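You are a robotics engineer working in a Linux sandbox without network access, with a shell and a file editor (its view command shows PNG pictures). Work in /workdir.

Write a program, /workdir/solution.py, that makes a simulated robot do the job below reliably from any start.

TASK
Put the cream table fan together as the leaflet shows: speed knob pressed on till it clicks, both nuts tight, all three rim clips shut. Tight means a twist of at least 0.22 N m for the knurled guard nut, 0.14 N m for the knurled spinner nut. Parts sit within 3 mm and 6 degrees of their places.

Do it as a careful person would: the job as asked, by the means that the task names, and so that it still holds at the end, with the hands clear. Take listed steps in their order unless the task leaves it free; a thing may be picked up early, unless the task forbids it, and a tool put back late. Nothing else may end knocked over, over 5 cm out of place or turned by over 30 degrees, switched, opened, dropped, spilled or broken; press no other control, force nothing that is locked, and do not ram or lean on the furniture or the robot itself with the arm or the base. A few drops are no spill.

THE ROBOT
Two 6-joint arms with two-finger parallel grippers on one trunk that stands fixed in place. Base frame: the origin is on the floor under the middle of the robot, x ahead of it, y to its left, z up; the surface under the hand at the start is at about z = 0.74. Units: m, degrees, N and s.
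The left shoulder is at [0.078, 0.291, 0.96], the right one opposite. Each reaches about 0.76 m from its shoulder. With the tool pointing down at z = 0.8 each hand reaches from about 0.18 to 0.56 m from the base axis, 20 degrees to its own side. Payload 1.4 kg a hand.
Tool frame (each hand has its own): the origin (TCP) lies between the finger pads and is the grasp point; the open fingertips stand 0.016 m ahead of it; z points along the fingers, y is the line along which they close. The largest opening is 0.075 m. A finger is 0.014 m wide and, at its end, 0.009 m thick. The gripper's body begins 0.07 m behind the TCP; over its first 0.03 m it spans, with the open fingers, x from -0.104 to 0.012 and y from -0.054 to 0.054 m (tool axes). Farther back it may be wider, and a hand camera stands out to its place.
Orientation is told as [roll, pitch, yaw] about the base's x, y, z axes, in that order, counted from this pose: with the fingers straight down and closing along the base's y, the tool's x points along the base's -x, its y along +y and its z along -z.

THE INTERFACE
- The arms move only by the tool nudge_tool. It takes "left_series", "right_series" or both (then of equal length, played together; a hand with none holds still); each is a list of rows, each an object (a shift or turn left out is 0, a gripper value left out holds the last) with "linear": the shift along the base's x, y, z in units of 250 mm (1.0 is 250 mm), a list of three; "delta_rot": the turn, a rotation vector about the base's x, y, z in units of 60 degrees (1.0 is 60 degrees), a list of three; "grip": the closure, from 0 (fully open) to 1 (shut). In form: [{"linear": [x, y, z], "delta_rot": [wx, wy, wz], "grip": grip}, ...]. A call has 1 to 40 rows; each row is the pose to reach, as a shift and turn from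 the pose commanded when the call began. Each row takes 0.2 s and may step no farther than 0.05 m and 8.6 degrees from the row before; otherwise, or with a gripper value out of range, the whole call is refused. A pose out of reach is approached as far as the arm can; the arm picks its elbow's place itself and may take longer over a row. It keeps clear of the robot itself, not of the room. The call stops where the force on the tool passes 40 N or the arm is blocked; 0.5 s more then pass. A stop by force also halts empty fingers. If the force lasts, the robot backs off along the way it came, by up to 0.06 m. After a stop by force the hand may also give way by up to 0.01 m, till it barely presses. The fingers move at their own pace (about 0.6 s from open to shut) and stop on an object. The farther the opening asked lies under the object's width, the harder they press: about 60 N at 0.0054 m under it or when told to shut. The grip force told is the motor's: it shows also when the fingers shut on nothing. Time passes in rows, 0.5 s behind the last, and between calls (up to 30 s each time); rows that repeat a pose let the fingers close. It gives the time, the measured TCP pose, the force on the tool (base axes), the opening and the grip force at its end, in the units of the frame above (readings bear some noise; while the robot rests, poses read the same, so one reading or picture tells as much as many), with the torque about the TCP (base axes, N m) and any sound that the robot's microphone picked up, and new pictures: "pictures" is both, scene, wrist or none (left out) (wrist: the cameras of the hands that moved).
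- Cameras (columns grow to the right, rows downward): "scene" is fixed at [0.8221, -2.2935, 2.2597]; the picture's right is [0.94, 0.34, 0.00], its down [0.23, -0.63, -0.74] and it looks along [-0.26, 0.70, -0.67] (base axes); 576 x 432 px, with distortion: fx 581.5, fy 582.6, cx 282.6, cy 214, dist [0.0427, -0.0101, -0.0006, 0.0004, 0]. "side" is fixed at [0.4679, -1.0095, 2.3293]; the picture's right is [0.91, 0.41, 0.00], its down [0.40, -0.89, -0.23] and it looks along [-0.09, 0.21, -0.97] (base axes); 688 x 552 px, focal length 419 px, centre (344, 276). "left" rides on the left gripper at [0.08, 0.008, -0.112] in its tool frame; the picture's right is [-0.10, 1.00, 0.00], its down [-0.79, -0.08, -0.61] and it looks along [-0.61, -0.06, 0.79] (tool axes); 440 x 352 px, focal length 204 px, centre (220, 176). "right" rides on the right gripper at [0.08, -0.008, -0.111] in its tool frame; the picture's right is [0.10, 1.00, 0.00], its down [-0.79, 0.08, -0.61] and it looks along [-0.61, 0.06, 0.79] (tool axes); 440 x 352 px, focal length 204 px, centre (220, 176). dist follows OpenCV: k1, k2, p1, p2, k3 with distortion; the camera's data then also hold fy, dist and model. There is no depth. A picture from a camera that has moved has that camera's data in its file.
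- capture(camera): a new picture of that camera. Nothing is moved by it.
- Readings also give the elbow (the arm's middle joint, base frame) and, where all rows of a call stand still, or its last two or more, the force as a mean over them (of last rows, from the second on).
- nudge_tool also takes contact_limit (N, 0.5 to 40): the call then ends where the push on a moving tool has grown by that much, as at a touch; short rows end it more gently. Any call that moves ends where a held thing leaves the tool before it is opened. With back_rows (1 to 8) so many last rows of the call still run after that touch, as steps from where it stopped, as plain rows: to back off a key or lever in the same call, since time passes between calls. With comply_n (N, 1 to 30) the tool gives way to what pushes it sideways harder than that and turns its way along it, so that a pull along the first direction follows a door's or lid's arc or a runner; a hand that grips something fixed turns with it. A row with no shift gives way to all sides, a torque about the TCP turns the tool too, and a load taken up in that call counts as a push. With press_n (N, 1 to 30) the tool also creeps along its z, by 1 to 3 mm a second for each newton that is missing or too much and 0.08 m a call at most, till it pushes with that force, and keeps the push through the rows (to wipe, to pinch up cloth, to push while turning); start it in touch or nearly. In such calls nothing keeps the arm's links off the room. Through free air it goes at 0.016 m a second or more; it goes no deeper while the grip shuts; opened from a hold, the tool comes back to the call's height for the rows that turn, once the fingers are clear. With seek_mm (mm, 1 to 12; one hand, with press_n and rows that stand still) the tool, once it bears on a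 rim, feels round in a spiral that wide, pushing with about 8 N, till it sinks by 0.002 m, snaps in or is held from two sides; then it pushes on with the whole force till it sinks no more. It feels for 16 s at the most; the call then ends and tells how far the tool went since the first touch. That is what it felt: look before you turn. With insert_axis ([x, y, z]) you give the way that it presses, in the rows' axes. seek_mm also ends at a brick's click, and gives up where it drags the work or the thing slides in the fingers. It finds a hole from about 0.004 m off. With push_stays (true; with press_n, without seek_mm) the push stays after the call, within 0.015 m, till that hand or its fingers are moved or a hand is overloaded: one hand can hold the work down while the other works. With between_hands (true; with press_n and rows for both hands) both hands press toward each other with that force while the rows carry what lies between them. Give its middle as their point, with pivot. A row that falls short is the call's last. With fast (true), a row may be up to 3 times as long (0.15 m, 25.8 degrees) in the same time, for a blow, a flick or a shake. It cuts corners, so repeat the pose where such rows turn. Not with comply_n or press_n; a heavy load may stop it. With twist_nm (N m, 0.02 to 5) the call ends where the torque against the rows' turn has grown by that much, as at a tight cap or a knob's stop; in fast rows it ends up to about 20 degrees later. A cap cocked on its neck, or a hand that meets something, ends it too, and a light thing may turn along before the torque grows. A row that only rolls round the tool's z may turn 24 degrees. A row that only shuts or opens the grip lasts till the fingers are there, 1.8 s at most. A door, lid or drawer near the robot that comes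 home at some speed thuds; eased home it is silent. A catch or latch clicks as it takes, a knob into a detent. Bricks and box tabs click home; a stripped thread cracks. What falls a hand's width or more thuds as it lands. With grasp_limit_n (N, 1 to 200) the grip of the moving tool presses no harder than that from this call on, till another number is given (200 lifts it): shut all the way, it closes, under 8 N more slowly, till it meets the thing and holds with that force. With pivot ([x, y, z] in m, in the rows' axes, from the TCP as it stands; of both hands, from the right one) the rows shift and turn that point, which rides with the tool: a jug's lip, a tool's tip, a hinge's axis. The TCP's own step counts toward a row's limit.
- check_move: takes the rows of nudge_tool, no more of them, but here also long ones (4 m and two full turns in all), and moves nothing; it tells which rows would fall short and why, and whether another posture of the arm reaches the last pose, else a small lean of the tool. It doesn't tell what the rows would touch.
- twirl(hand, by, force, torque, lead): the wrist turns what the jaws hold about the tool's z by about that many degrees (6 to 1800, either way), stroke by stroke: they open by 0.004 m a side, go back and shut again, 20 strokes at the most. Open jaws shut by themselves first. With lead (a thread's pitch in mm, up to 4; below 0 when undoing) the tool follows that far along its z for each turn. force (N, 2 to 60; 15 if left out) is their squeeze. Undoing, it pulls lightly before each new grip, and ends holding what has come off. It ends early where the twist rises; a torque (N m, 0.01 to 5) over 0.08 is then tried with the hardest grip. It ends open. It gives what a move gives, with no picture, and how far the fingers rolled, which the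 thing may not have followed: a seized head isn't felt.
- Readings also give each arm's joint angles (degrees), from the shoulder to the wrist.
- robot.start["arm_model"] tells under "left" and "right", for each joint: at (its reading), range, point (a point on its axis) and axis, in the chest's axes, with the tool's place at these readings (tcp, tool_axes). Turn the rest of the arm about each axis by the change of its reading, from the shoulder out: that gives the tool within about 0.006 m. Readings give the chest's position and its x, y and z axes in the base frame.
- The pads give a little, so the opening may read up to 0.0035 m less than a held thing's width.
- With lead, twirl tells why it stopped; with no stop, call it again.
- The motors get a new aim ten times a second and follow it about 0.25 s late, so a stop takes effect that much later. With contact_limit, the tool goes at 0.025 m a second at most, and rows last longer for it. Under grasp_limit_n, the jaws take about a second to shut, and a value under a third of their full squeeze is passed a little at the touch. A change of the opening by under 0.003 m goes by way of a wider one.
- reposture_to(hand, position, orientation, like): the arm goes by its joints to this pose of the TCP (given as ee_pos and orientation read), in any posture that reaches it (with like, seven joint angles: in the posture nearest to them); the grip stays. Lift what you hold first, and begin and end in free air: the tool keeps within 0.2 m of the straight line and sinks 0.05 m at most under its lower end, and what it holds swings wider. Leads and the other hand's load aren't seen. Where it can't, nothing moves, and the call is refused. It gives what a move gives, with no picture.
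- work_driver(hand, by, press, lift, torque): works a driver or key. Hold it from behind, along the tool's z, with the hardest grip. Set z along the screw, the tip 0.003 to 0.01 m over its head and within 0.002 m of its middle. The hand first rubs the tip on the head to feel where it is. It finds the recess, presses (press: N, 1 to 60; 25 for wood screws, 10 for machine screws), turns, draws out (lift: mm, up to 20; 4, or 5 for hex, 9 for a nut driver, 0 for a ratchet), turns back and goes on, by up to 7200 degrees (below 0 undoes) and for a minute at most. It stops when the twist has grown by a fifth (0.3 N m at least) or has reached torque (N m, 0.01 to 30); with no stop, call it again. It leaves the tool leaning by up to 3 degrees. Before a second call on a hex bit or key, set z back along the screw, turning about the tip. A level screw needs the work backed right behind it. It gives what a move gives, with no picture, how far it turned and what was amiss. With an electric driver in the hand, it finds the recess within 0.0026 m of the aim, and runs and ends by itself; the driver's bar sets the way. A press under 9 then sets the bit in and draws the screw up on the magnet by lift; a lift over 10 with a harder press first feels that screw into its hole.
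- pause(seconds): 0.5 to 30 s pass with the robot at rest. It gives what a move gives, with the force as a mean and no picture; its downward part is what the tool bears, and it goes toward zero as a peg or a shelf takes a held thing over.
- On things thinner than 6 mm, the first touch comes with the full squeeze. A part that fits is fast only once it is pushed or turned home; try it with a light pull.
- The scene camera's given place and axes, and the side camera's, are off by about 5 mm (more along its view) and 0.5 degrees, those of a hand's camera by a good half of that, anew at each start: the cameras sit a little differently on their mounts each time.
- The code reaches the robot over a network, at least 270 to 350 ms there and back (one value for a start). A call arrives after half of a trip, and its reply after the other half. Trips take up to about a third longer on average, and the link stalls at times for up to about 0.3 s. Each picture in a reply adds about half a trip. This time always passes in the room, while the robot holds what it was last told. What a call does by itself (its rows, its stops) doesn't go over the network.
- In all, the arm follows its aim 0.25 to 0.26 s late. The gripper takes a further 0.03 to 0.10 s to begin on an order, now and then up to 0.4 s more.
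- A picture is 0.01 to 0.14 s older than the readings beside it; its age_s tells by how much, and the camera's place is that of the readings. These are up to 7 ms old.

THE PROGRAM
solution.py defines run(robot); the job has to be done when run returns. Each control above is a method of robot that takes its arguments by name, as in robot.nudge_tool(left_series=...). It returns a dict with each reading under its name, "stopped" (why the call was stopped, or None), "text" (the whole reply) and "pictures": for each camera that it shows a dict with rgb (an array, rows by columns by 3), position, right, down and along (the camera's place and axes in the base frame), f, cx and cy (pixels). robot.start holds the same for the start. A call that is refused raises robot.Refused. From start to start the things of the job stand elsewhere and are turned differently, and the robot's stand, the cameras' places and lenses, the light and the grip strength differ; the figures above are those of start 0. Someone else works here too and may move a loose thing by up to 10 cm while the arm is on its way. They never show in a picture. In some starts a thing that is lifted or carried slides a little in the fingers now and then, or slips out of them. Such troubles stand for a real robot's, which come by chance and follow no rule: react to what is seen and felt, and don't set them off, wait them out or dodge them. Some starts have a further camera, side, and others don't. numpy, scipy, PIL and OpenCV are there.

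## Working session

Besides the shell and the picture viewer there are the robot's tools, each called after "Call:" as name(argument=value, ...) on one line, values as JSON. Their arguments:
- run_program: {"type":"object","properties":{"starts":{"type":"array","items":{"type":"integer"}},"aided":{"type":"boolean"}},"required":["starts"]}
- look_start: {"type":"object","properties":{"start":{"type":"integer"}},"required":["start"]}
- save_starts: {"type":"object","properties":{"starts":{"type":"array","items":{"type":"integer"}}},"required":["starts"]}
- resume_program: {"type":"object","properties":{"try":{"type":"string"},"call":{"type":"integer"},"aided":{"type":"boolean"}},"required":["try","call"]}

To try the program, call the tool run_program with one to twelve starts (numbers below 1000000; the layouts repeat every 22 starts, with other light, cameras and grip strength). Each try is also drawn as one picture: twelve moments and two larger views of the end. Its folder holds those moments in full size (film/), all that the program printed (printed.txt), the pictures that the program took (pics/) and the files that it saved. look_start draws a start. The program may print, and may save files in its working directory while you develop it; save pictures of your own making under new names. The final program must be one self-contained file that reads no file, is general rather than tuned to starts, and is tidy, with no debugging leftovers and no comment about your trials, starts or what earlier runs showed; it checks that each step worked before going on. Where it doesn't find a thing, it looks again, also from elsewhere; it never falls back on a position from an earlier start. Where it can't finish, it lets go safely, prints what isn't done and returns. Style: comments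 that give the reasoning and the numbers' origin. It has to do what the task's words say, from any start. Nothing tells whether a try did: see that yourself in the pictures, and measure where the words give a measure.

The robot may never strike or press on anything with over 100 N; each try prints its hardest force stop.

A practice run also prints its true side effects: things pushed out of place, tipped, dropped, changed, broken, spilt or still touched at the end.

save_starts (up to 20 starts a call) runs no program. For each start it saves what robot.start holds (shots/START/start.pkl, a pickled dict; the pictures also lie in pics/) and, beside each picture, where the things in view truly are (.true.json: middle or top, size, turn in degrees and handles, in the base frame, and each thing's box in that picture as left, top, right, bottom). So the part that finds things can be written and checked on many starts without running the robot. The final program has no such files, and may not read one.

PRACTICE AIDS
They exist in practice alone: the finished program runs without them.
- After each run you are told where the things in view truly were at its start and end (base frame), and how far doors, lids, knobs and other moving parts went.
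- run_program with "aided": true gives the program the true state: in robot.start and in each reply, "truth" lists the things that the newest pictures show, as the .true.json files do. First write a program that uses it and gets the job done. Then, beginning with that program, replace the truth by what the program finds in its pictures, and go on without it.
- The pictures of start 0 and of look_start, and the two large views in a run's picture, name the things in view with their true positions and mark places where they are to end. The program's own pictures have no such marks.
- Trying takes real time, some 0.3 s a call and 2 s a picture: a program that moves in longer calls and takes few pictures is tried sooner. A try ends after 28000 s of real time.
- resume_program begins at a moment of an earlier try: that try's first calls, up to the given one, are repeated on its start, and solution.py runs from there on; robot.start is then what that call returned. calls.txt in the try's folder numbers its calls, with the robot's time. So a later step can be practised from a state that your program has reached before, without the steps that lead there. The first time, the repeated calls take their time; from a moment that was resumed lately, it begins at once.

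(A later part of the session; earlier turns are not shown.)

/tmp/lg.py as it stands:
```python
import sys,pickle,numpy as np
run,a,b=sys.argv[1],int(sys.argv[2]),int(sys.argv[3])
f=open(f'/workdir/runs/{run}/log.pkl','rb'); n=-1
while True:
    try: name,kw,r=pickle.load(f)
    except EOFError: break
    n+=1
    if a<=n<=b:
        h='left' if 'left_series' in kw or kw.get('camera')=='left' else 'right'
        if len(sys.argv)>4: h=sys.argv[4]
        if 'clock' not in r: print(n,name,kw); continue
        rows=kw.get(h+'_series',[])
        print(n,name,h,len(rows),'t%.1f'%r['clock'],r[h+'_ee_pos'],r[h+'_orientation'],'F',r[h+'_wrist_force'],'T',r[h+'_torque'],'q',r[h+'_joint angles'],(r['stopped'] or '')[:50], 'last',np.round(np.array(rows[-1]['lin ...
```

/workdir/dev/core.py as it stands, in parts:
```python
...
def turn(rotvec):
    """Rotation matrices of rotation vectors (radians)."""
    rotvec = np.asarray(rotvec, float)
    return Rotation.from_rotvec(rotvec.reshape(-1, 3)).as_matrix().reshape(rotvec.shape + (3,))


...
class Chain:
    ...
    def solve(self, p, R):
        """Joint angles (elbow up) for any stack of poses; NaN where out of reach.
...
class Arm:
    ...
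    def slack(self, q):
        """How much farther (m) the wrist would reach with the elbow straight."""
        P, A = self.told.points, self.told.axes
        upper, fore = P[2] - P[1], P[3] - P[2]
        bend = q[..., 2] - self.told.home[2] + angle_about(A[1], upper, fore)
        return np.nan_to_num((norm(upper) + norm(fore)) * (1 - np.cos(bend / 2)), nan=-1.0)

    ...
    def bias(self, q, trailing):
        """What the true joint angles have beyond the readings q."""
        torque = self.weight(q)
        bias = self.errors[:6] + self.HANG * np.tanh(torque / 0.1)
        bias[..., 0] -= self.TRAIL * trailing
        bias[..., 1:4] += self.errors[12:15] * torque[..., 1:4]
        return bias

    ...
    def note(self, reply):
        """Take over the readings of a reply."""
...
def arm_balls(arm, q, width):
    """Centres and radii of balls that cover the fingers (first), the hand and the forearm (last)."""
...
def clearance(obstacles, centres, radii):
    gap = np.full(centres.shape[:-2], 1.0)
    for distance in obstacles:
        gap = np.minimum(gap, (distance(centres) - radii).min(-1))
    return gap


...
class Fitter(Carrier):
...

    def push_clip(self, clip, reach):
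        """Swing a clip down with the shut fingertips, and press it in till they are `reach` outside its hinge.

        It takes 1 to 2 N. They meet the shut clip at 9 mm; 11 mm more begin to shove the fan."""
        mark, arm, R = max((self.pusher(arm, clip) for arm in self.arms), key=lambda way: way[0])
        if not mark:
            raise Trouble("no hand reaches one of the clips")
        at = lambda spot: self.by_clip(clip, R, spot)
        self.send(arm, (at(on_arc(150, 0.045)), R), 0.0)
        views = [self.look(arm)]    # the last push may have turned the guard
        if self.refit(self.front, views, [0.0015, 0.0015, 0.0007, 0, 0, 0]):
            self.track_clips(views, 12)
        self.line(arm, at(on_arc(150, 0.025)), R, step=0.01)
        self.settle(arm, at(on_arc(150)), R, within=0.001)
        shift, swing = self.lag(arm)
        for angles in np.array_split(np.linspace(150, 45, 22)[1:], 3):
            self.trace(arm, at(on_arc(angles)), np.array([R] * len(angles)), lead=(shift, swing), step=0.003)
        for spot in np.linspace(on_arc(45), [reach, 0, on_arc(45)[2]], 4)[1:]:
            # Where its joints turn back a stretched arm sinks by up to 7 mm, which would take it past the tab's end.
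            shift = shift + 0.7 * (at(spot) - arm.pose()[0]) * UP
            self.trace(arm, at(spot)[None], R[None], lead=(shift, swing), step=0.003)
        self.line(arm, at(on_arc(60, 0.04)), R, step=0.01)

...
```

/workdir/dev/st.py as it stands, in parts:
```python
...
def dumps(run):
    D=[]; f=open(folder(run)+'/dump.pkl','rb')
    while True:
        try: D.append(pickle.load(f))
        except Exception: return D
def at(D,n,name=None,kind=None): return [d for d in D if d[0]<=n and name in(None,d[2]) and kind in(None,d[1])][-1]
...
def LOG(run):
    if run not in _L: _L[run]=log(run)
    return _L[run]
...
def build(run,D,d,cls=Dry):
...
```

```bash
cd /workdir; grep -h "TAB" runs/050_*/trace.txt | sed -E 's/ +/ /g' | cut -d' ' -f5- | awk '{printf "%s | ", $0; if(NR%2==0) print ""}'; echo; for s in 351 355 365 370; do echo $s; grep -h "KNUCKLE\|push_clip" runs/050_start$s/trace.txt | sed -E 's/ +/ /g; s/KNUCKLE //' | cut -d' ' -f4- | sed -E 's/ F .*//' | tr '\n' ' ' | sed 's/push_clip/\npush_clip/g'; echo; done
```

```text
90.0 right sight [ 0.02 -1. -0.08] d0.20 angle -4 alike 0.58 true 0.0 True | 210.0 left sight [-0.03 1. -0.07] d0.20 angle 0 alike 0.74 true 0.0 True | 
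330.0 right sight [ 0.02 1. -0.07] d0.20 angle 0 alike 0.67 true 0.2 True | 90.0 right sight [ 0.03 -1. -0.05] d0.13 angle 0 alike 0.70 true 0.0 True | 
210.0 right sight [ 0.07 0.99 -0.08] d0.13 angle 0 alike 0.71 true 0.0 True | 330.0 left sight [ 0.03 -1. -0.08] d0.13 angle 0 alike 0.69 true -0.0 True | 
90.0 right sight [-0.01 -1. -0.07] d0.20 angle -4 alike 0.77 true 0.0 True | 210.0 right sight [ 0.02 1. -0.08] d0.16 angle -4 alike 0.72 true 0.0 True | 
330.0 left sight [ 0.07 -0.99 -0.09] d0.16 angle 0 alike 0.71 true -0.0 True | 90.0 left sight [-0.01 -1. -0.08] d0.16 angle 0 alike 0.73 true 0.0 True | 
210.0 right sight [ 0.01 -1. -0.07] d0.20 angle 0 alike 0.78 true 0.0 True | 330.0 right sight [-0. 1. -0.06] d0.20 angle 0 alike 0.80 true -0.0 True | 
90.0 right sight [ 0.02 -1. -0.05] d0.16 angle 0 alike 0.78 true 0.0 True | 210.0 right sight [ 0.03 1. -0.08] d0.13 angle 0 alike 0.77 true 0.0 True | 
330.0 left sight [ 0.02 -1. -0.05] d0.21 angle 0 alike 0.75 true 0.0 True | 90.0 right sight [ 0.04 -1. -0.09] d0.16 angle 0 alike 0.62 true 0.0 True | 
210.0 left sight [-0.06 0.99 -0.12] d0.16 angle 0 alike 0.72 true 0.0 True | 330.0 right sight [-0.01 1. -0.1 ] d0.25 angle 0 alike 0.70 true -0.0 True | 
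90.0 right sight [-0.02 -1. -0.04] d0.16 angle 0 alike 0.78 true 0.0 True | 210.0 right sight [-0.04 1. -0.04] d0.20 angle 0 alike 0.79 true 0.0 True | 
330.0 left sight [-0.02 -1. -0.08] d0.20 angle 0 alike 0.77 true -0.0 True | 90.0 left sight [ 0.04 0.99 -0.11] d0.16 angle 4 alike 0.70 true 0.0 True | 
210.0 right sight [-0.04 1. -0.08] d0.16 angle 0 alike 0.64 true 0.0 True | 330.0 left sight [ 0.07 -0.99 -0.11] d0.13 angle 0 alike 0.71 true -0.0 True | 
90.0 right sight [-0.02 -1. -0.09] d0.20 angle 0 alike 0.70 true 0.0 True | 210.0 right sight [-0.04 1. -0.08] d0.13 angle 0 alike 0.77 true 0.0 True | 
330.0 left sight [-0.02 -1. -0.07] d0.20 angle -4 alike 0.70 true -0.0 True | 90.0 left sight [-0.02 1. -0.05] d0.21 angle 4 alike 0.66 true 0.1 True | 
210.0 right sight [ 0.06 0.99 -0.09] d0.13 angle 0 alike 0.71 true 0.0 True | 330.0 left sight [-0.04 -0.97 -0.22] d0.16 angle 0 alike 0.66 true -0.0 True | 
90.0 right sight [ 0.03 -1. -0.07] d0.20 angle 0 alike 0.67 true 0.0 True | 210.0 right sight [ 0.03 1. -0.09] d0.16 angle 0 alike 0.69 true 0.0 True | 
330.0 left sight [-0. -1. -0.09] d0.13 angle 0 alike 0.76 true -0.0 True | 
351

push_clip(90,0.004) [13.2 0.3 9.5] [17.3 0.4 -1.9] [ 14.2 -1.2 -12.3] [ 10.7 0.9 -15.1] [ 8.8 1. -14.6] [ 7.4 1.1 -14.3] 
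push_clip(210,0.004) [14.5 0.3 9.8] [17.5 -0.5 -2.3] [ 13. 0.4 -11.9] [ 11.6 -0.9 -16.3] [ 8.8 -1.3 -14.6] [ 7.8 -0.9 -14.7] 
push_clip(330,0.004) [15.6 1.1 8.5] [18.1 1.9 2.9] [ 14. -0.5 -16.5] [ 12.9 -1.6 -17.4] [ 12. -1.7 -16.7] [ 11.3 -2.4 -14.5] 
355

push_clip(90,0.004) [11.1 0.9 11.5] [16.7 0.8 -3.5] [ 13.7 -1.4 -12.8] [ 10.3 -0.1 -14.5] [ 9.6 0.1 -15.3] [ 9.2 0.2 -15.3] 
push_clip(210,0.004) [11.8 0.6 8.7] [17.7 0.6 -2.6] [ 16.2 -0.6 -17. ] [ 11.4 -1.1 -17.1] [ 9.5 -0.5 -13.9] [ 8.5 -0.4 -13.9] 
push_clip(330,0.004) [11.1 -1.4 8. ] [14.8 -2.6 4.8] [15.2 -2.7 3.8] [ 12.2 -0.5 -27.1] [ 7.5 -0.4 -25.4] [ 5.9 0.9 -23.8] 
365

push_clip(90,0.004) [13.6 -1.4 7.7] [17.1 -0.2 0.1] [15. 1.8 -7.8] [ 12. 1.8 -12.3] [ 8.9 0.7 -16.5] [ 7.8 0.2 -16.6] 
push_clip(210,0.004) [16.1 -0.5 12.2] [18.5 -0.1 0.8] [ 17.4 -1.1 -12.2] [ 12.2 -1.3 -14.3] [ 9.7 -0.4 -13.9] [ 9. -0.8 -13.8] 
push_clip(330,0.004) [10.9 -0.9 8.2] [16.5 -2. 2.3] [ 15.9 -0.6 -12.6] [ 11.4 -0.1 -19.5] [ 10.3 -0.4 -19.3] [ 9.8 -1.2 -19.1] 
370

push_clip(90,0.004) [16. 0.5 7.1] [18. -0.7 -2.7] [ 14.1 -2.3 -11.1] [ 10.9 -1.3 -13.3] [ 9.5 -0.3 -14.3] [ 5.9 2.1 -14.9] 
push_clip(210,0.004) [12.6 1.6 13.2] [15.9 1.4 0.6] [ 14.9 0. -14.1] [ 12.5 0.8 -14.8] [ 9.7 0.1 -14.6] [ 9.4 -0. -14.3] 
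push_clip(330,0.004) [11.1 -1.5 8.9] [15.7 -2.1 3.9] [ 14.8 0.5 -14.2] [ 10.8 0.8 -19.7] [ 9.6 0.4 -19.1] [ 9.2 -0. -18.6] 
```

```bash
cd /workdir; export OMP_NUM_THREADS=1 OPENBLAS_NUM_THREADS=1; grep -l "heard: pop" runs/0[345]*/trace.txt | wc -l; ls runs/0[345]*/trace.txt | wc -l; grep -h -A3 "heard: pop" runs/0[345]*/trace.txt | cut -c1-150 | head -50; python3 /tmp/lg.py 050_start360 193 204 right | cut -c1-260; grep -n "def find_again" -A48 src/g_find.py | cut -d- -f2-
```

```text
1
172
 197   428     !! right None | heard: pop F [-0.5, -1.0, -0.7] T [0.03, -0.02, 0.03]
 197   428     swing(right,100) -> {} T[0.03, -0.02, 0.03] az-36 
 197   428     lift_off(right,[0.    0.    0.151],0.0638)
 201   438     = -> True  
193 capture {'camera': 'left'}
194 nudge_tool right 8 t416.8 [0.4779, -0.083, 0.9224] [1.1, -23.9, 64.6] F [0.5, -0.7, 0.6] T [0.0, 0.01, 0.0] q [25.0, 36.3, 0.0, 69.7, 55.8, 74.2, -37.3]  last [ -0.1   0.4 -11.1]
195 nudge_tool right 0 t418.3 [0.4779, -0.083, 0.9224] [1.1, -23.9, 64.6] F [-0.3, 0.1, -0.4] T [-0.02, 0.02, 0.03] q [25.0, 36.4, 0.0, 69.7, 55.8, 74.2, -37.3]  last 
196 nudge_tool right 0 t422.0 [0.4778, -0.083, 0.9223] [1.1, -23.9, 64.6] F [0.0, -0.3, 0.6] T [0.01, 0.01, -0.02] q [25.0, 36.4, 0.0, 69.7, 55.8, 74.2, -37.3]  last 
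197 nudge_tool right 22 t428.4 [0.4842, -0.0782, 0.9247] [-1.0, -26.5, -34.4] F [-0.5, -1.0, -0.7] T [0.03, -0.02, 0.03] q [31.5, 43.2, 0.0, 57.6, 68.8, 114.5, 63.9]  last [0.8 1.  0.3]
198 nudge_tool right 8 t430.9 [0.4826, -0.0786, 0.9393] [-1.5, -25.9, -34.2] F [-0.1, -0.6, -0.1] T [0.01, 0.01, -0.03] q [31.5, 44.0, 0.0, 52.7, 73.5, 114.2, 63.9]  last [-0.1  1.5 18.9]
199 nudge_tool right 7 t433.2 [0.4827, -0.0792, 0.9529] [-1.2, -25.8, -34.3] F [-0.2, -0.5, -1.2] T [0.0, -0.01, -0.01] q [31.3, 44.2, 0.0, 49.2, 76.4, 113.9, 63.7]  last [ 0.4 -0.5 14.5]
200 nudge_tool right 7 t435.5 [0.4797, -0.0817, 0.9675] [-2.0, -25.4, -34.0] F [-2.1, 0.1, -0.1] T [0.01, -0.01, 0.0] q [31.3, 45.5, 0.0, 43.5, 81.7, 113.9, 63.7]  last [ 0.6 -1.1 13.6]
201 nudge_tool right 6 t437.5 [0.4801, -0.0822, 0.9841] [-1.9, -25.8, -34.0] F [-0.8, -0.5, -1.0] T [0.02, 0.02, -0.02] q [31.3, 47.4, 0.0, 36.1, 86.9, 114.1, 63.6]  last [ 0.1 -0.1 14.5]
202 nudge_tool right 4 t439.5 [0.4627, -0.0973, 1.0002] [-2.1, -25.7, -33.9] F [1.3, 0.7, 0.5] T [0.02, -0.01, 0.01] q [30.8, 39.9, 0.0, 45.5, 85.0, 114.1, 63.1]  last [-18.4 -18.4  19.7]
203 nudge_tool right 16 t443.6 [0.4779, -0.083, 0.9995] [1.0, -23.1, 64.1] F [1.0, 1.0, 0.4] T [-0.01, 0.01, 0.0] q [25.2, 40.3, 0.0, 45.3, 76.7, 74.9, -36.7]  last [16.5 17.1 -2.6]
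204 nudge_tool right 4 t445.3 [0.4783, -0.0832, 0.9729] [1.2, -22.9, 64.1] F [0.9, 1.2, -0.4] T [-0.05, -0.01, 0.0] q [25.2, 38.4, 0.0, 54.6, 69.5, 74.9, -36.7]  last [ -0.1  -0.1 -24. ]
249:    def find_again(self, thing):
        """Look for a thing round its last place, and failing that all over the bench."""
        locate = self.locate_dropped if thing.dropped else self.locate
        last, views = thing.pose, self.views_round(thing)
        found = views and locate(thing, views, near=thing.p)
        if not found:
            views += self.survey()
            found = locate(thing, views)
        if found and thing.dropped and norm(thing.p - last[0]) > 0.04:      # it takes a plain sight to tell how it lies
            found = locate(thing, views + self.views_round(thing), near=thing.p)
        if not found:
            thing.pose, thing.strayed = last, True
            thing.dropped = thing is not self.fan       # it may have been knocked over
            raise Trouble(f"the {thing.name} is not to be seen")
        self.add_to_area([circle(0.012, 0, thing.p[:2])])

    def confirm(self, thing, views, doubt=0.004):
        """Make sure from close by that a loose thing is still where it was, and correct its pose."""
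        if not self.refit(thing, views, [doubt, doubt, 0.001, 0, 0, 3], FAR[1:]):
            thing.strayed = True
            raise Trouble(f"the {thing.name} is not where it was")
        if thing.dropped and self.turn_over(thing, views):
            raise Trouble(f"the {thing.name} lies the other way round")
        if thing is self.front:
            self.track_clips(views, 10)

    def track_fan(self, views):
        """Correct the fan's pose: pushes shift it by millimetres. The rear guard, once on, shows best where it is.

        The two arms disagree by a millimetre or two. The first view has the say, and the others are matched up
        to it, so that they tell truly where a part is beside the fan."""
        guess = np.r_[self.fan.p[:2], TABLE], self.fan.pose[1]
        shape = self.head if self.rear.on_fan else self.fan.shape
        covers = self.covers(self.fan, self.rear)
        found = fit(shape, views, guess, [0.002, 0.002, 0.001, 0, 0, 1], NEAR, covers)
        if found.support < PLAIN:
            wide = fit(shape, views, guess, [0.006, 0.006, 0.001, 0, 0, 3], FAR, covers)
            found = wide if wide.support > found.support + 0.05 else found
        if len(views) > 1:
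            found = fit(shape, views[:1], found.pose, [0.001, 0.001, 0.0005, 0, 0, 0.4], NEAR[1:], covers)
            for view in views[1:]:
                seen = fit(shape, [view], found.pose, [0.0015] * 3 + [0.3] * 3, NEAR[1:], covers)
                view.match_up(seen.pose, found.pose)
            found.support = fit(shape, views, found.pose, np.zeros(6), NEAR[-1:], covers).support
        # The wires of a guard in front hide much, and are not modelled: less support has to do.
        if found.support < THERE - 0.08:
            self.fan.strayed = True
            raise Trouble("the fan is not where it was")
        self.place(self.fan, found.pose)
```

View /workdir/runs/050_start360/film.png

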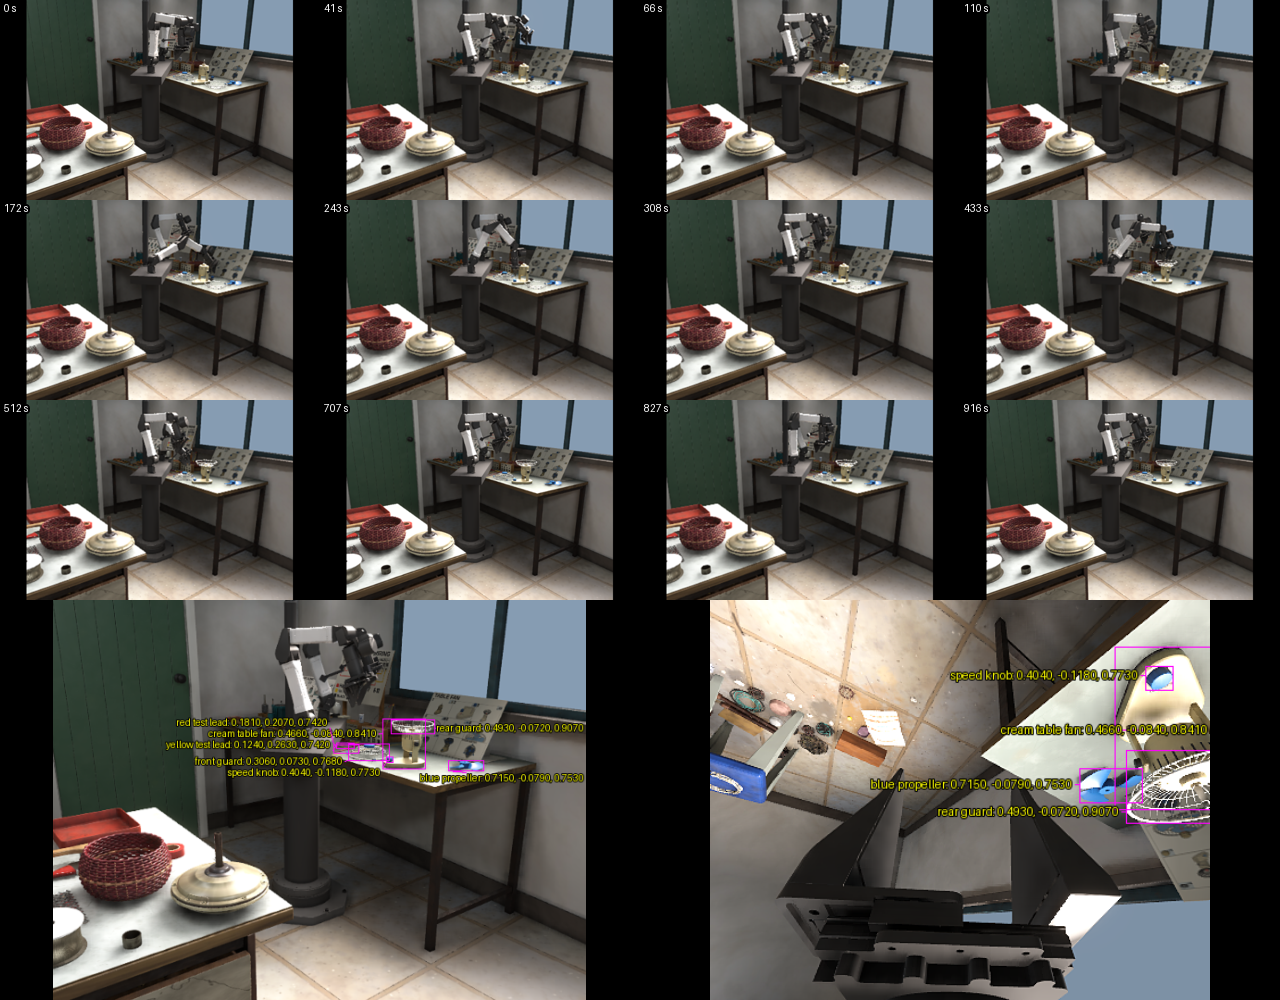

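```bash
cd /workdir; sed -n 1,30p src/g_find.py; sed -n 95,165p src/g_find.py; grep -n "def views_round" -A16 src/g_find.py | cut -d- -f2-; sed -n '/ 246   544     fit fan/,/find_again the fan/p' runs/050_start360/trace.txt | grep -v "go(\|watch(" | cut -c1-150 | head -40; sed -n '/^def fit/,$p' src/d_fit.py
```

```text
# ---------------------------------------------------------------- keeping track of the things

# The right hand's poses for a look round (the left one's are mirrored): bearing and distance from the
# shoulder, height, and the tool's azimuth from that bearing, its lean and its roll. They clear the
# finished fan, and swing every joint widely, which is what tells the joints' errors apart.
SURVEY = [(25, 0.24, 1.01, 0, 3, 0), (40, 0.27, 1.02, 0, 6, 70), (12, 0.27, 1.02, 0, 6, -70),
          (8, 0.35, 1.02, 0, 15, 0), (8, 0.42, 1.03, 10, 28, 55), (28, 0.46, 1.03, -10, 30, -50),
          (35, 0.39, 1.03, 0, 20, 0), (38, 0.36, 1.03, 40, 25, 0), (25, 0.37, 1.03, -45, 25, 0),
          (25, 0.27, 1.03, 0, 35, 0), (22, 0.48, 1.04, 0, 40, 0), (18, 0.33, 1.03, 30, 22, -80),
          (25, 0.31, 1.03, -30, 22, 80), (12, 0.35, 1.03, -50, 18, 0), (0, 0.33, 1.03, -28, 16, 0),
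          (5, 0.27, 1.02, -35, 18, 0), (-10, 0.27, 1.02, 0, 14, 0)]
# Support of a fit. In plain sight a shape gets 0.7 and more on its thing; the likest of all other things on the bench
# gets up to 0.45, and a place that the thing has left under 0.3.
PLAIN, SURE, THERE = 0.7, 0.57, 0.4
NEAR, WIDE, FAR = (4, 3, 2, 1.5), (7, 5, 4, 3, 2, 1.5), (10, 8, 6, 4, 3, 2, 1.5)    # reaches of a fit
UPSIDE_DOWN = np.diag([1.0, -1.0, -1.0])


def steep(sight):
    return -2 * sight[:, 2]


class Finder(Cell):
    """Finds the things, and finds them again."""

    def __init__(self, robot):
        super().__init__(robot)
        rear = self.rear.shape
        if len(spots) > 3:
            top = np.maximum(top, relief(spots[cKDTree(spots).query(spots, 3)[0][:, 2] < 0.03]))
        self.clutter = relief_distance(top)

    def add_to_area(self, outlines):
        corners = np.concatenate([self.area] + [outline[:, :2] for outline in outlines])
        self.area = corners[hull_of(corners)]

    def place(self, thing, pose):
        """Note where a thing is, and so where all is that rides with it."""
        thing.pose, thing.strayed = pose, False
        if thing.holder:
            thing.in_hand = relative(thing.holder.pose(), pose)
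        if thing.on_fan:
            thing.on_fan = relative(self.fan.pose, pose)
        for part in self.things:
            if thing is self.fan and part.on_fan:
                part.pose = compose(pose, part.on_fan)

    def match(self, thing, views, guess, doubt, reaches, axes=np.eye(3), pivot=None):
        """Fit a thing's shape, without noting the result."""
        doubt = np.array(doubt, float)
        if not thing.period:    # turning about its own axis changes nothing that is seen
            doubt[3:] *= np.abs(guess[1][:, 2] @ axes) < 0.8
        return fit(thing.shape, views, guess, doubt, reaches, self.covers(thing), axes, pivot)

    def track_clips(self, views, doubt):
        """Correct the front guard's turn, which only its clips show, by up to so many degrees."""
        turned = tabs_turn(views, self.front.pose, np.arange(-doubt, doubt + 0.1), self.blue_covers())
        self.place(self.front, (self.front.p, self.front.pose[1] @ spin(turned or 0.0)))

    def blue_covers(self):
        """What is blue behind the front guard's clips, and must not be taken for them."""
        parts = [part for part in (self.propeller, self.knob) if part.pose is not None and not part.on_fan]
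        return [part.at(lathe((part.radius, 0), (part.radius, part.height))) for part in parts]

    def refit(self, thing, views, doubt, reaches=NEAR):
        """Correct a thing's pose from pictures; returns whether they show it there."""
        found = self.match(thing, views, thing.pose, doubt, reaches)
        if found.support > THERE:
            self.place(thing, found.pose)
        return found.support > THERE

    def locate(self, thing, views, rise=0.001, tilt=0.0, near=None):
        """Seek a thing on the bench by its colour, and test the likeliest places by its outline.

        rise, tilt: doubt about the bench's height and slope; near: a point from which it cannot be far."""
        others = [t for t in self.things if t is not thing and t.pose is not None and not (t.strayed or t.on_fan)]

        def allowed(feet):
            free = clearance([t.distance for t in others], feet[:, None] + 0.008 * UP, 0.0) > 0.6 * thing.radius
            return free if near is None else free & (norm((feet - near)[:, :2]) < 0.2)

        best = Fit(None, SURE)
        for _, guess in thing.sign.search(views, thing.yaws, allowed, self.covers(thing))[:25]:
            doubt = [0.006, 0.006, rise, tilt, tilt, 5 * (len(thing.yaws) > 1)]
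            found = fit(thing.shape, views, guess, doubt, WIDE, self.covers(thing))
            best = max(best, found, key=lambda f: f.support)
            if best.support > PLAIN:
                break
        return self.accept(thing, views, best.pose)

    def on_shaft(self, point, within):
        return norm((point - self.fan.p)[:2]) < within and point[2] > TABLE + FACE - 0.01

    def rests_at(self, part, views, guess):
        """The attitudes in which a part that was dropped might rest at a guessed place, with the share of each
        one's outline that the views bear out."""
        # A small part may have toppled, and a large one may lean. Either has turned about the patch that was found.
        tilts, patch = ([30.0, 90.0, 150.0], part.middle) if part.small else ([20.0, 45.0], part.sign.height * UP)
        ways, tilts = grid(np.arange(0, 360, 30.0), tilts)
237:    def views_round(self, thing):
        """Pictures of a thing's place from four sides, which differ a little each time."""
        views = []
        for arm in self.arms:
            self.park(self.other(arm))
            for side in (1, -1):
                across = side * heading(self.facing(arm, thing.p) + self.random.uniform(60, 120))
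                if self.watch(arm, thing.p, lambda sight: steep(sight) + sight @ across, (0.25, 0.31), [thing]):
                    views.append(self.look(arm))
        self.park(self.right)
        return views

    def find_again(self, thing):
        """Look for a thing round its last place, and failing that all over the bench."""
        locate = self.locate_dropped if thing.dropped else self.locate
        last, views = thing.pose, self.views_round(thing)
        found = views and locate(thing, views, near=thing.p)
 246   544     fit fan 4 s0.39 [0.9 1.2 0.5] [-0.   0.   5.7]
 246   544     fit fan 4 s0.39 [-2.9 -0.8 -0.3] [-0. -0.  5.]
 246   544     fit fan 4 s0.25 [-0.2  0.4 -0.8] [ 0.  0. -2.]
 246   544     fit fan 4 s0.19 [ 0.3 -1.2  1.7] [0.  0.  2.5]
 246   544     fit fan 4 s0.22 [-0.3 -2.1  1.8] [ 0.   0.  -7.7]
 246   544     fit fan 4 s0.20 [ 1.7 -2.5  0.5] [ 0.  -0.   0.1]
 246   544     fit fan 4 s0.25 [ 3.2  1.5 -0.3] [ 0.   0.  10.5]
 246   544   locate(fan,(v,v,v,v)) -> False [488.4 -81.5 741. ] y-45.9 t0.0 
 316   676     fit fan 38 s0.18 [ 1.2 -2.6 -0. ] [ 0.  -0.   0.1]
 316   676     fit fan 38 s0.20 [ 1.3  2.6 -1.5] [-0.  -0.   3.2]
 316   676     fit fan 38 s0.12 [-0.8  3.4  0.2] [-0.   0.   2.9]
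 316   676     fit fan 38 s0.19 [-2.6 -2.8  0. ] [-0.   0.  -3.6]
 316   676     fit fan 38 s0.31 [-0.4 -0.1  0.9] [ 0.   0.  -0.3]
 316   676     fit fan 38 s0.16 [ 1.2 -7.4 -0.1] [-0.   0.   6.9]
 316   676     fit fan 38 s0.21 [3.5 3.5 1.1] [-0.   0.   5.4]
 316   676     fit fan 38 s0.38 [-2.3 -1.1 -0.5] [ 0.  -0.   7.9]
 316   676     fit fan 38 s0.14 [ 1.5 -9.5  0.4] [ 0.   0.  -2.3]
 316   676     fit fan 38 s0.28 [-0.1  2.2  1.7] [ 0.  -0.   0.7]
 316   676     fit fan 38 s0.11 [-0.2 -1.2  0.3] [-0.   0.   0.3]
 316   676     fit fan 38 s0.11 [-3.6  0.5 -0.4] [-0.   0.  -5.7]
 316   676     fit fan 38 s0.26 [-2.  -2.1  1.3] [-0.   0.   0.4]
 316   676     fit fan 38 s0.32 [ 6.4 -3.8  1.3] [-0.  -0.  -3.6]
 316   676     fit fan 38 s0.26 [ 2.9  0.1 -6.6] [0.  0.  8.1]
 316   676     fit fan 38 s0.13 [-1.6  3.2  0.5] [0.  0.  1.3]
 316   676     fit fan 38 s0.12 [1.2 0.6 1.7] [-0.  -0.   4.3]
 316   676     fit fan 38 s0.17 [ 2.4 -0.1 -1.8] [-0.   0.   3.4]
 316   676     fit fan 38 s0.21 [0.9 0.7 1.8] [0.  0.  1.3]
 316   676     fit fan 38 s0.17 [-1.   3.   0.3] [-0.  -0.  -7.1]
 316   676     fit fan 38 s0.15 [-2.4  2.8  0.1] [-0.  -0.   1.7]
 316   676     fit fan 38 s0.35 [ 0.  -0.2  6.1] [-0.   0.  -6.3]
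 316   676     fit fan 38 s0.11 [-0.3 -0.4 -1. ] [ 0.  -0.  -3.9]
 316   676     fit fan 38 s0.14 [1.3 3.1 0.6] [-0.  -0.  -5.4]
 316   676     fit fan 38 s0.23 [ 4.2 -2.   4.5] [-0.   0.   4.4]
 316   676   locate(fan,(v,v,v,v,v,v,v)) -> False [488.4 -81.5 741. ] y-45.9 t0.0 cpu39
 316   676 XX find_again the fan is not to be seen
def fit(shape, views, guess, doubt, reaches, covers=(), axes=np.eye(3), pivot=None):
    """Move a shape from a guessed pose till its contours lie on the edges in the views.

    doubt: how far the guess may be off along the three axes (m) and about them (degrees), at a pivot.
    reaches: how far (pixels) edges are sought, round by round."""
    p, R = guess
    to_pivot = np.eye(6)
    if pivot is not None:
        to_pivot[3:, :3] = np.cross(np.eye(3), pivot - p)
    axes = to_pivot @ np.kron(np.eye(2), axes)
    # Glare swells or shrinks a whole outline by half a pixel; each view gets a term for that.
    pull = np.eye(6 + len(views)) / 0.5 ** 2
    pull[:6, :6] = axes / np.maximum(np.r_[doubt[:3], np.radians(doubt[3:])], 1e-6) ** 2 @ axes.T
    for reach in reaches:
        slopes, offsets, strengths, owners = [], [], [], []
        for k, view in enumerate(views):
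            local, normals, kinds = shape.contour(view, (p, R), list(covers) + view.others)
            if len(local) < 6:
                continue
            lever = local @ R.T
            offset, strength = find_edges(view, view.project(p + lever), normals, kinds, reach)
            seen = (p + lever - view.p) @ view.R
            by_shift = np.c_[normals, -(normals * seen[:, :2]).sum(1) / seen[:, 2]] * (view.f / seen[:, 2:]) @ view.R.T
            slopes.append(np.c_[by_shift, np.cross(lever, by_shift), kinds != WIRE])
            offsets.append(offset)
            strengths.append(strength)
            owners.append(np.full(len(local), k))
        if not slopes:
            return Fit(guess, 0.0)
        slopes, offsets, strengths, owners = map(np.concatenate, (slopes, offsets, strengths, owners))
        J = np.c_[slopes[:, :6], slopes[:, 6:] * (owners[:, None] == np.arange(len(views)))]
        away = np.r_[p - guess[0], rotvec(R @ guess[1].T), np.zeros(len(views))]
        step = np.zeros(J.shape[1])
        for tolerance in np.geomspace(reach, reach / 4, 4):
            # Neighbouring contour points err together, so each counts as good to a pixel only.
            weight = np.clip(strengths / (2 * EDGE), 0, 1) ** 2 / (1 + ((offsets - J @ step) / tolerance) ** 2) ** 2
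            step = np.linalg.solve(J.T @ (J * weight[:, None]) + pull, J.T @ (weight * offsets) - pull @ away)
        p, R = p + step[:3], turn(step[3:6]) @ R
    good = (np.abs(offsets - J @ step) < 0.8) & (strengths > EDGE)
    return Fit((p, R), good.sum() / max(len(good), 30))     # a scrap of contour proves nothing
```

```bash
cd /workdir; n=$(grep -n "was blocked" runs/050_start351/trace.txt | head -1 | cut -d: -f1); sed -n "$((n-32)),$((n+16))p" runs/050_start351/trace.txt | grep -v " fit " | cut -c1-230
```

```text
 458  1133         refit(propeller,(v),(0.004,0.004,0.001,0,0,3),(8,6,4,3,2,1.5)) -> False [ 696.7 -137.6  740. ] y46.4 t0.0 err[ 42.  -81.1  -0. ] y7.5 tt0 
 458  1133         XX confirm the propeller is not where it was
 458  1133       XX pick the propeller is not where it was
 458  1133     XX fetch the propeller is not where it was
 458  1133   XX put_on the propeller is not where it was
 458  1133 XX fit_propeller the propeller is not where it was
 459  1133 TRUTH propeller fresh [0.681, -0.029, 0.753] z [0.74, 0.766] yaw 36.0 tilt 0 from fan [-127.4 -150.1   13. ]
 459  1133 clear_hands()
 461  1141   go(right,([ 0.28 -0.38  1.04],.)) -> True off[ 5.4 -0.3  5.7] lag[-5.   0.5 -6.4] 
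 461  1141 find_again(propeller)
 463  1147   go(left,([ 0.617 -0.005  0.84 ],.)) -> True off[-2.3  1.3 -9.7] lag[ 2.3 -1.1  9.9] 
 463  1147   watch(left,[ 0.697 -0.138  0.74 ],f,(0.25,0.31),(propeller)) -> True  
 468  1154   go(left,([ 0.617 -0.005  0.84 ],.)) -> True off[-3.2  1.9 -9.9] lag[ 3.2 -1.7 10.1] 
 468  1154   watch(left,[ 0.697 -0.138  0.74 ],f,(0.25,0.31),(propeller)) -> True  
 472  1162   go(left,([0.28 0.38 1.04],.)) -> True off[ 1.5 -0.3 -2. ] lag[-1.5  0.3  2. ] 
 474  1168   go(right,([ 0.636 -0.182  0.843],.)) -> True off[ -6.7  -2.1 -11.3] lag[ 5.9  2.2 12.3] 
 474  1168   watch(right,[ 0.697 -0.138  0.74 ],f,(0.25,0.31),(propeller)) -> True  
 479  1175   go(right,([ 0.631 -0.172  0.843],.)) -> True off[-4.4 -3.  -0.5] lag[4.6 1.1 1. ] 
 479  1175   watch(right,[ 0.697 -0.138  0.74 ],f,(0.25,0.31),(propeller)) -> True  
 483  1183   go(right,([ 0.28 -0.38  1.04],.)) -> True off[-4.6  1.7 -4.2] lag[ 4.5 -1.2  5. ] 
 483  1183   locate(propeller,(v,v,v,v)) -> True [651.3 -55.5 740.7] y39.8 t0.0 
 483  1183 FOUND propeller [651.3 -55.5 753.4] tilt 0 from fan [-119.2 -151.6   10.9]
 484  1183 TRUTH propeller fresh [0.681, -0.029, 0.753] z [0.74, 0.766] yaw 36.0 tilt 0 from fan [-127.4 -150.1   13. ]
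 484  1183 fit_propeller()
 484  1183   put_on(propeller,[0.    0.    0.169],None,0.0495,0.0335)
 484  1183     fetch(propeller,{},None)
 484  1183       pick(propeller,Plan(1.31 right row9 way2 turn180))
 485  1190         !! right stopped in row 22 (right hand): the arm was blocked (hand on something outside); the commanded pose is now the measured one | stops so far: 1 | stopped in row 22 (right hand): the arm was blocked (hand 
 486  1195         XX go the right hand was stopped in row 22 (right hand): the arm was blocked (hand on something outside); the commanded pose is now the measured one
 486  1195       XX pick the right hand was stopped in row 22 (right hand): the arm was blocked (hand on something outside); the commanded pose is now the measured one
 486  1195     XX fetch the right hand was stopped in row 22 (right hand): the arm was blocked (hand on something outside); the commanded pose is now the measured one
 486  1195   XX put_on the right hand was stopped in row 22 (right hand): the arm was blocked (hand on something outside); the commanded pose is now the measured one
 486  1195 XX fit_propeller the right hand was stopped in row 22 (right hand): the arm was blocked (hand on something outside); the commanded pose is now the measured one
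 487  1195 clear_hands()
 488  1198   !! right None | stops so far: 1 F [2.1, 0.3, -0.2] T [0.02, -0.01, 0.01]
 489  1205   !! right None | stops so far: 1 F [0.4, -0.7, 0.4] T [0.02, 0.0, 0.03]
 489  1205   go(right,([ 0.28 -0.38  1.04],.)) -> True off[ 5.7  2.3 13.2] lag[ -5.6  -3.9 -14.1] 
 489  1205 fit_propeller()
 489  1205   plan_drag(f) -> Drag(2.02 right [-28.  -48.5] [ -44.  -164.2    0. ])  cpu6
 489  1205   drag(Drag(2.02 right [-28.  -48.5] [ -44.  -164.2    0. ]))
 489  1205     touch(right,.,propeller,[-0.028 -0.048  0.011],0.007,f)
 490  1214       !! right None | stops so far: 1 F [0.6, 0.1, -0.4] T [-0.03, 0.0, 0.03]
 490  1214       grip(right,0,30) -> {} w0.2 F30.2 
 491  1221       !! right None | stops so far: 1 F [-2.4, -0.4, 0.2] T [-0.01, 0.02, -0.03]
```

```bash
cd /workdir; export OMP_NUM_THREADS=1 OPENBLAS_NUM_THREADS=1; sed -n 30,36p src/g_find.py; sed -n '/def covers(self/,/^$/p' src/g_find.py; sed -n '/def accept/,/^$/p' src/g_find.py; python3 - <<'E'
import sys; sys.path.insert(0,'dev')
from st import *
run='050_start351'; L=LOG(run)
for k in (483,485,486):
    name,kw,r=L[k]; print(k,name,len(kw.get('right_series',[])),r['clock'],r['right_ee_pos'],r['right_orientation'],r['right_wrist_force'],r['right_joint angles'],r['right_grip_width'])
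print(L[485][2]['text'][:900])
D=dumps(run); d=at(D,483); b=build(run,D,d)
a=b.right; a.note(L[483][2]); aim=a.read
rows=L[485][1]['right_series']
for i,row in enumerate(rows):
    p=aim[0]+np.array(row['linear'])*0.25; R=turn(np.radians(np.array(row['delta_rot'])*60))@aim[1]; q=a.told.solve(p,R); qt=q+a.bias(q,0)
    c,rad=arm_balls(a,qt,L[485][2]['right_grip_width'])
    print(i,p.round(3),np.degrees(q).round(0),'slack %.3f'%a.slack(q),'clutter %.3f'%clearance([b.clutter],c,rad),{t.name[:4]:round(float(clearance([t.distance],c,rad)),3) for t in (b.fan,b.rear,b.propeller)})
E
```

```text
        rear = self.rear.shape
        self.head = Shape(marks=[m + FACE * UP for m in rear.marks] + [lathe((0.0036, 0.172), (0.0036, SHAFT_TOP))],
                          rings=[(ring + FACE * UP, kind) for ring, kind in rear.rings])

    def covers(self, *but):
        return [solid for t in self.things if t.pose is not None and t not in but for solid in t.covers()]

    def covers(self, *but):
        return [solid for t in self.things if t.pose is not None and t not in but for solid in t.covers()]

    def accept(self, thing, views, pose):
        """Note the pose that an outline gave, if any, with the turn that it leaves open; returns whether it could."""
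        turned = 0.0
        if pose and thing.turn_in:
            turned = thing.turn_in(views, pose, np.arange(-8.0, thing.period + 8), self.covers(thing))
            if turned is None and thing.dropped and self.on_shaft(pose[0], 0.02):
                turned = thing.yaw - bearing(pose[1][:, 0])     # it has fallen over the shaft, and pins fill its holes
        if not pose or turned is None:
            return False
        self.place(thing, (pose[0], pose[1] @ spin(turned)))
        return True

483 nudge_tool 16 1182.8 [0.317, -0.3832, 1.0584] [-1.8, -31.0, -13.9] [-0.7, 0.8, -0.7] [-17.5, -17.0, 0.0, 103.6, 62.4, 89.9, -3.0] 0.0636
485 nudge_tool 22 1190.5 [0.6601, -0.0348, 0.8294] [-9.4, -49.3, 66.4] [-3.0, -1.1, -2.7] [19.3, 69.3, 0.0, 41.4, 24.9, 64.1, -32.0] 0.0636
486 pause 0 1195.4 [0.6648, -0.0331, 0.8375] [-10.9, -50.2, 67.5] [-2.6, -1.2, -0.4] [19.3, 69.3, 0.0, 40.4, 24.7, 64.1, -32.1] 0.0636
clock: 1190.5
left_ee_pos: [0.2875, 0.3898, 1.0393]
left_orientation: [-1.4, -23.3, 20.9]
left_wrist_force: [-0.3, 0.5, 0.3]
left_torque: [-0.01, -0.03, 0.02]
left_grip_width: 0.0556
left_grasp_force: 0.0
left_joint angles: [-22.7, -16.2, 0.0, 105.3, 67.7, 87.8, -1.7]
left_elbow: [0.01, 0.2803, 1.2123]
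right_ee_pos: [0.6601, -0.0348, 0.8294]
right_orientation: [-9.4, -49.3, 66.4]
right_wrist_force: [-3.0, -1.1, -2.7]
right_torque: [0.05, -0.08, 0.02]
right_grip_width: 0.0636
right_grasp_force: 0.0
right_joint angles: [19.3, 69.3, 0.0, 41.4, 24.9, 64.1, -32.0]
right_elbow: [0.3122, -0.2121, 1.0528]
right joints allow a turn about the tool's z of: [30.0, -80.0]
chest position: [-0.0001, 0.0001, 0.9599]
chest axes: [[1.0, 0.0, 0.0], [0.0, 1.0, 0.0], [0.0, 0.0, 1.0]]
stops so far: 1
stopped in row 22 (right hand): the arm was blocked (hand on something outside); the commanded pose is now the
0 [ 0.332 -0.381  1.056] [-17. -14. 102.  61.  89.  -4.] slack 0.146 clutter 0.551 {'fan': 0.155, 'rear': 0.181, 'prop': 0.328}
1 [ 0.366 -0.379  1.06 ] [-15.  -9.  98.  58.  87.  -6.] slack 0.133 clutter 0.535 {'fan': 0.147, 'rear': 0.174, 'prop': 0.313}
2 [ 0.399 -0.375  1.062] [-14.  -4.  94.  56.  85.  -7.] slack 0.120 clutter 0.513 {'fan': 0.138, 'rear': 0.167, 'prop': 0.293}
3 [ 0.433 -0.369  1.062] [-12.   1.  89.  53.  84.  -9.] slack 0.108 clutter 0.490 {'fan': 0.131, 'rear': 0.159, 'prop': 0.271}
4 [ 0.465 -0.362  1.06 ] [-11.   6.  85.  50.  82. -10.] slack 0.097 clutter 0.466 {'fan': 0.122, 'rear': 0.151, 'prop': 0.253}
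5 [ 0.498 -0.353  1.056] [ -9.  12.  81.  48.  80. -12.] slack 0.086 clutter 0.441 {'fan': 0.121, 'rear': 0.142, 'prop': 0.246}
6 [ 0.529 -0.343  1.051] [ -8.  17.  77.  45.  79. -14.] slack 0.076 clutter 0.416 {'fan': 0.121, 'rear': 0.135, 'prop': 0.238}
7 [ 0.56  -0.331  1.043] [ -7.  22.  73.  42.  77. -15.] slack 0.066 clutter 0.389 {'fan': 0.117, 'rear': 0.126, 'prop': 0.227}
8 [ 0.589 -0.317  1.034] [ -5.  27.  68.  39.  75. -17.] slack 0.057 clutter 0.362 {'fan': 0.105, 'rear': 0.121, 'prop': 0.217}
9 [ 0.617 -0.301  1.023] [ -4.  32.  64.  37.  74. -19.] slack 0.049 clutter 0.334 {'fan': 0.108, 'rear': 0.123, 'prop': 0.205}
10 [ 0.643 -0.284  1.011] [ -2.  38.  60.  34.  72. -20.] slack 0.041 clutter 0.305 {'fan': 0.111, 'rear': 0.121, 'prop': 0.191}
11 [ 0.667 -0.265  0.996] [ -1.  43.  56.  31.  70. -22.] slack 0.034 clutter 0.276 {'fan': 0.114, 'rear': 0.121, 'prop': 0.177}
12 [ 0.68 -0.24  0.98] [  2.  47.  52.  30.  69. -23.] slack 0.029 clutter 0.245 {'fan': 0.11, 'rear': 0.117, 'prop': 0.16}
13 [ 0.685 -0.211  0.963] [  4.  50.  50.  30.  68. -25.] slack 0.026 clutter 0.215 {'fan': 0.094, 'rear': 0.097, 'prop': 0.144}
14 [ 0.688 -0.182  0.946] [  7.  54.  48.  29.  68. -26.] slack 0.022 clutter 0.187 {'fan': 0.097, 'rear': 0.079, 'prop': 0.127}
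15 [ 0.688 -0.154  0.928] [  9.  57.  45.  29.  67. -27.] slack 0.019 clutter 0.159 {'fan': 0.08, 'rear': 0.062, 'prop': 0.112}
16 [ 0.687 -0.125  0.91 ] [ 11.  60.  43.  29.  66. -28.] slack 0.017 clutter 0.135 {'fan': 0.088, 'rear': 0.048, 'prop': 0.095}
17 [ 0.683 -0.097  0.892] [ 14.  63.  40.  29.  65. -29.] slack 0.014 clutter 0.114 {'fan': 0.071, 'rear': 0.035, 'prop': 0.075}
18 [ 0.678 -0.069  0.874] [ 16.  66.  38.  29.  65. -31.] slack 0.012 clutter 0.084 {'fan': 0.06, 'rear': 0.029, 'prop': 0.057}
19 [ 0.671 -0.041  0.856] [ 18.  70.  36.  29.  64. -32.] slack 0.009 clutter 0.059 {'fan': 0.054, 'rear': 0.029, 'prop': 0.044}
20 [ 0.666 -0.028  0.846] [ 20.  71.  35.  29.  64. -32.] slack 0.008 clutter 0.049 {'fan': 0.054, 'rear': 0.03, 'prop': 0.034}
21 [ 0.666 -0.028  0.846] [ 20.  71.  35.  29.  64. -32.] slack 0.008 clutter 0.049 {'fan': 0.054, 'rear': 0.03, 'prop': 0.034}
```

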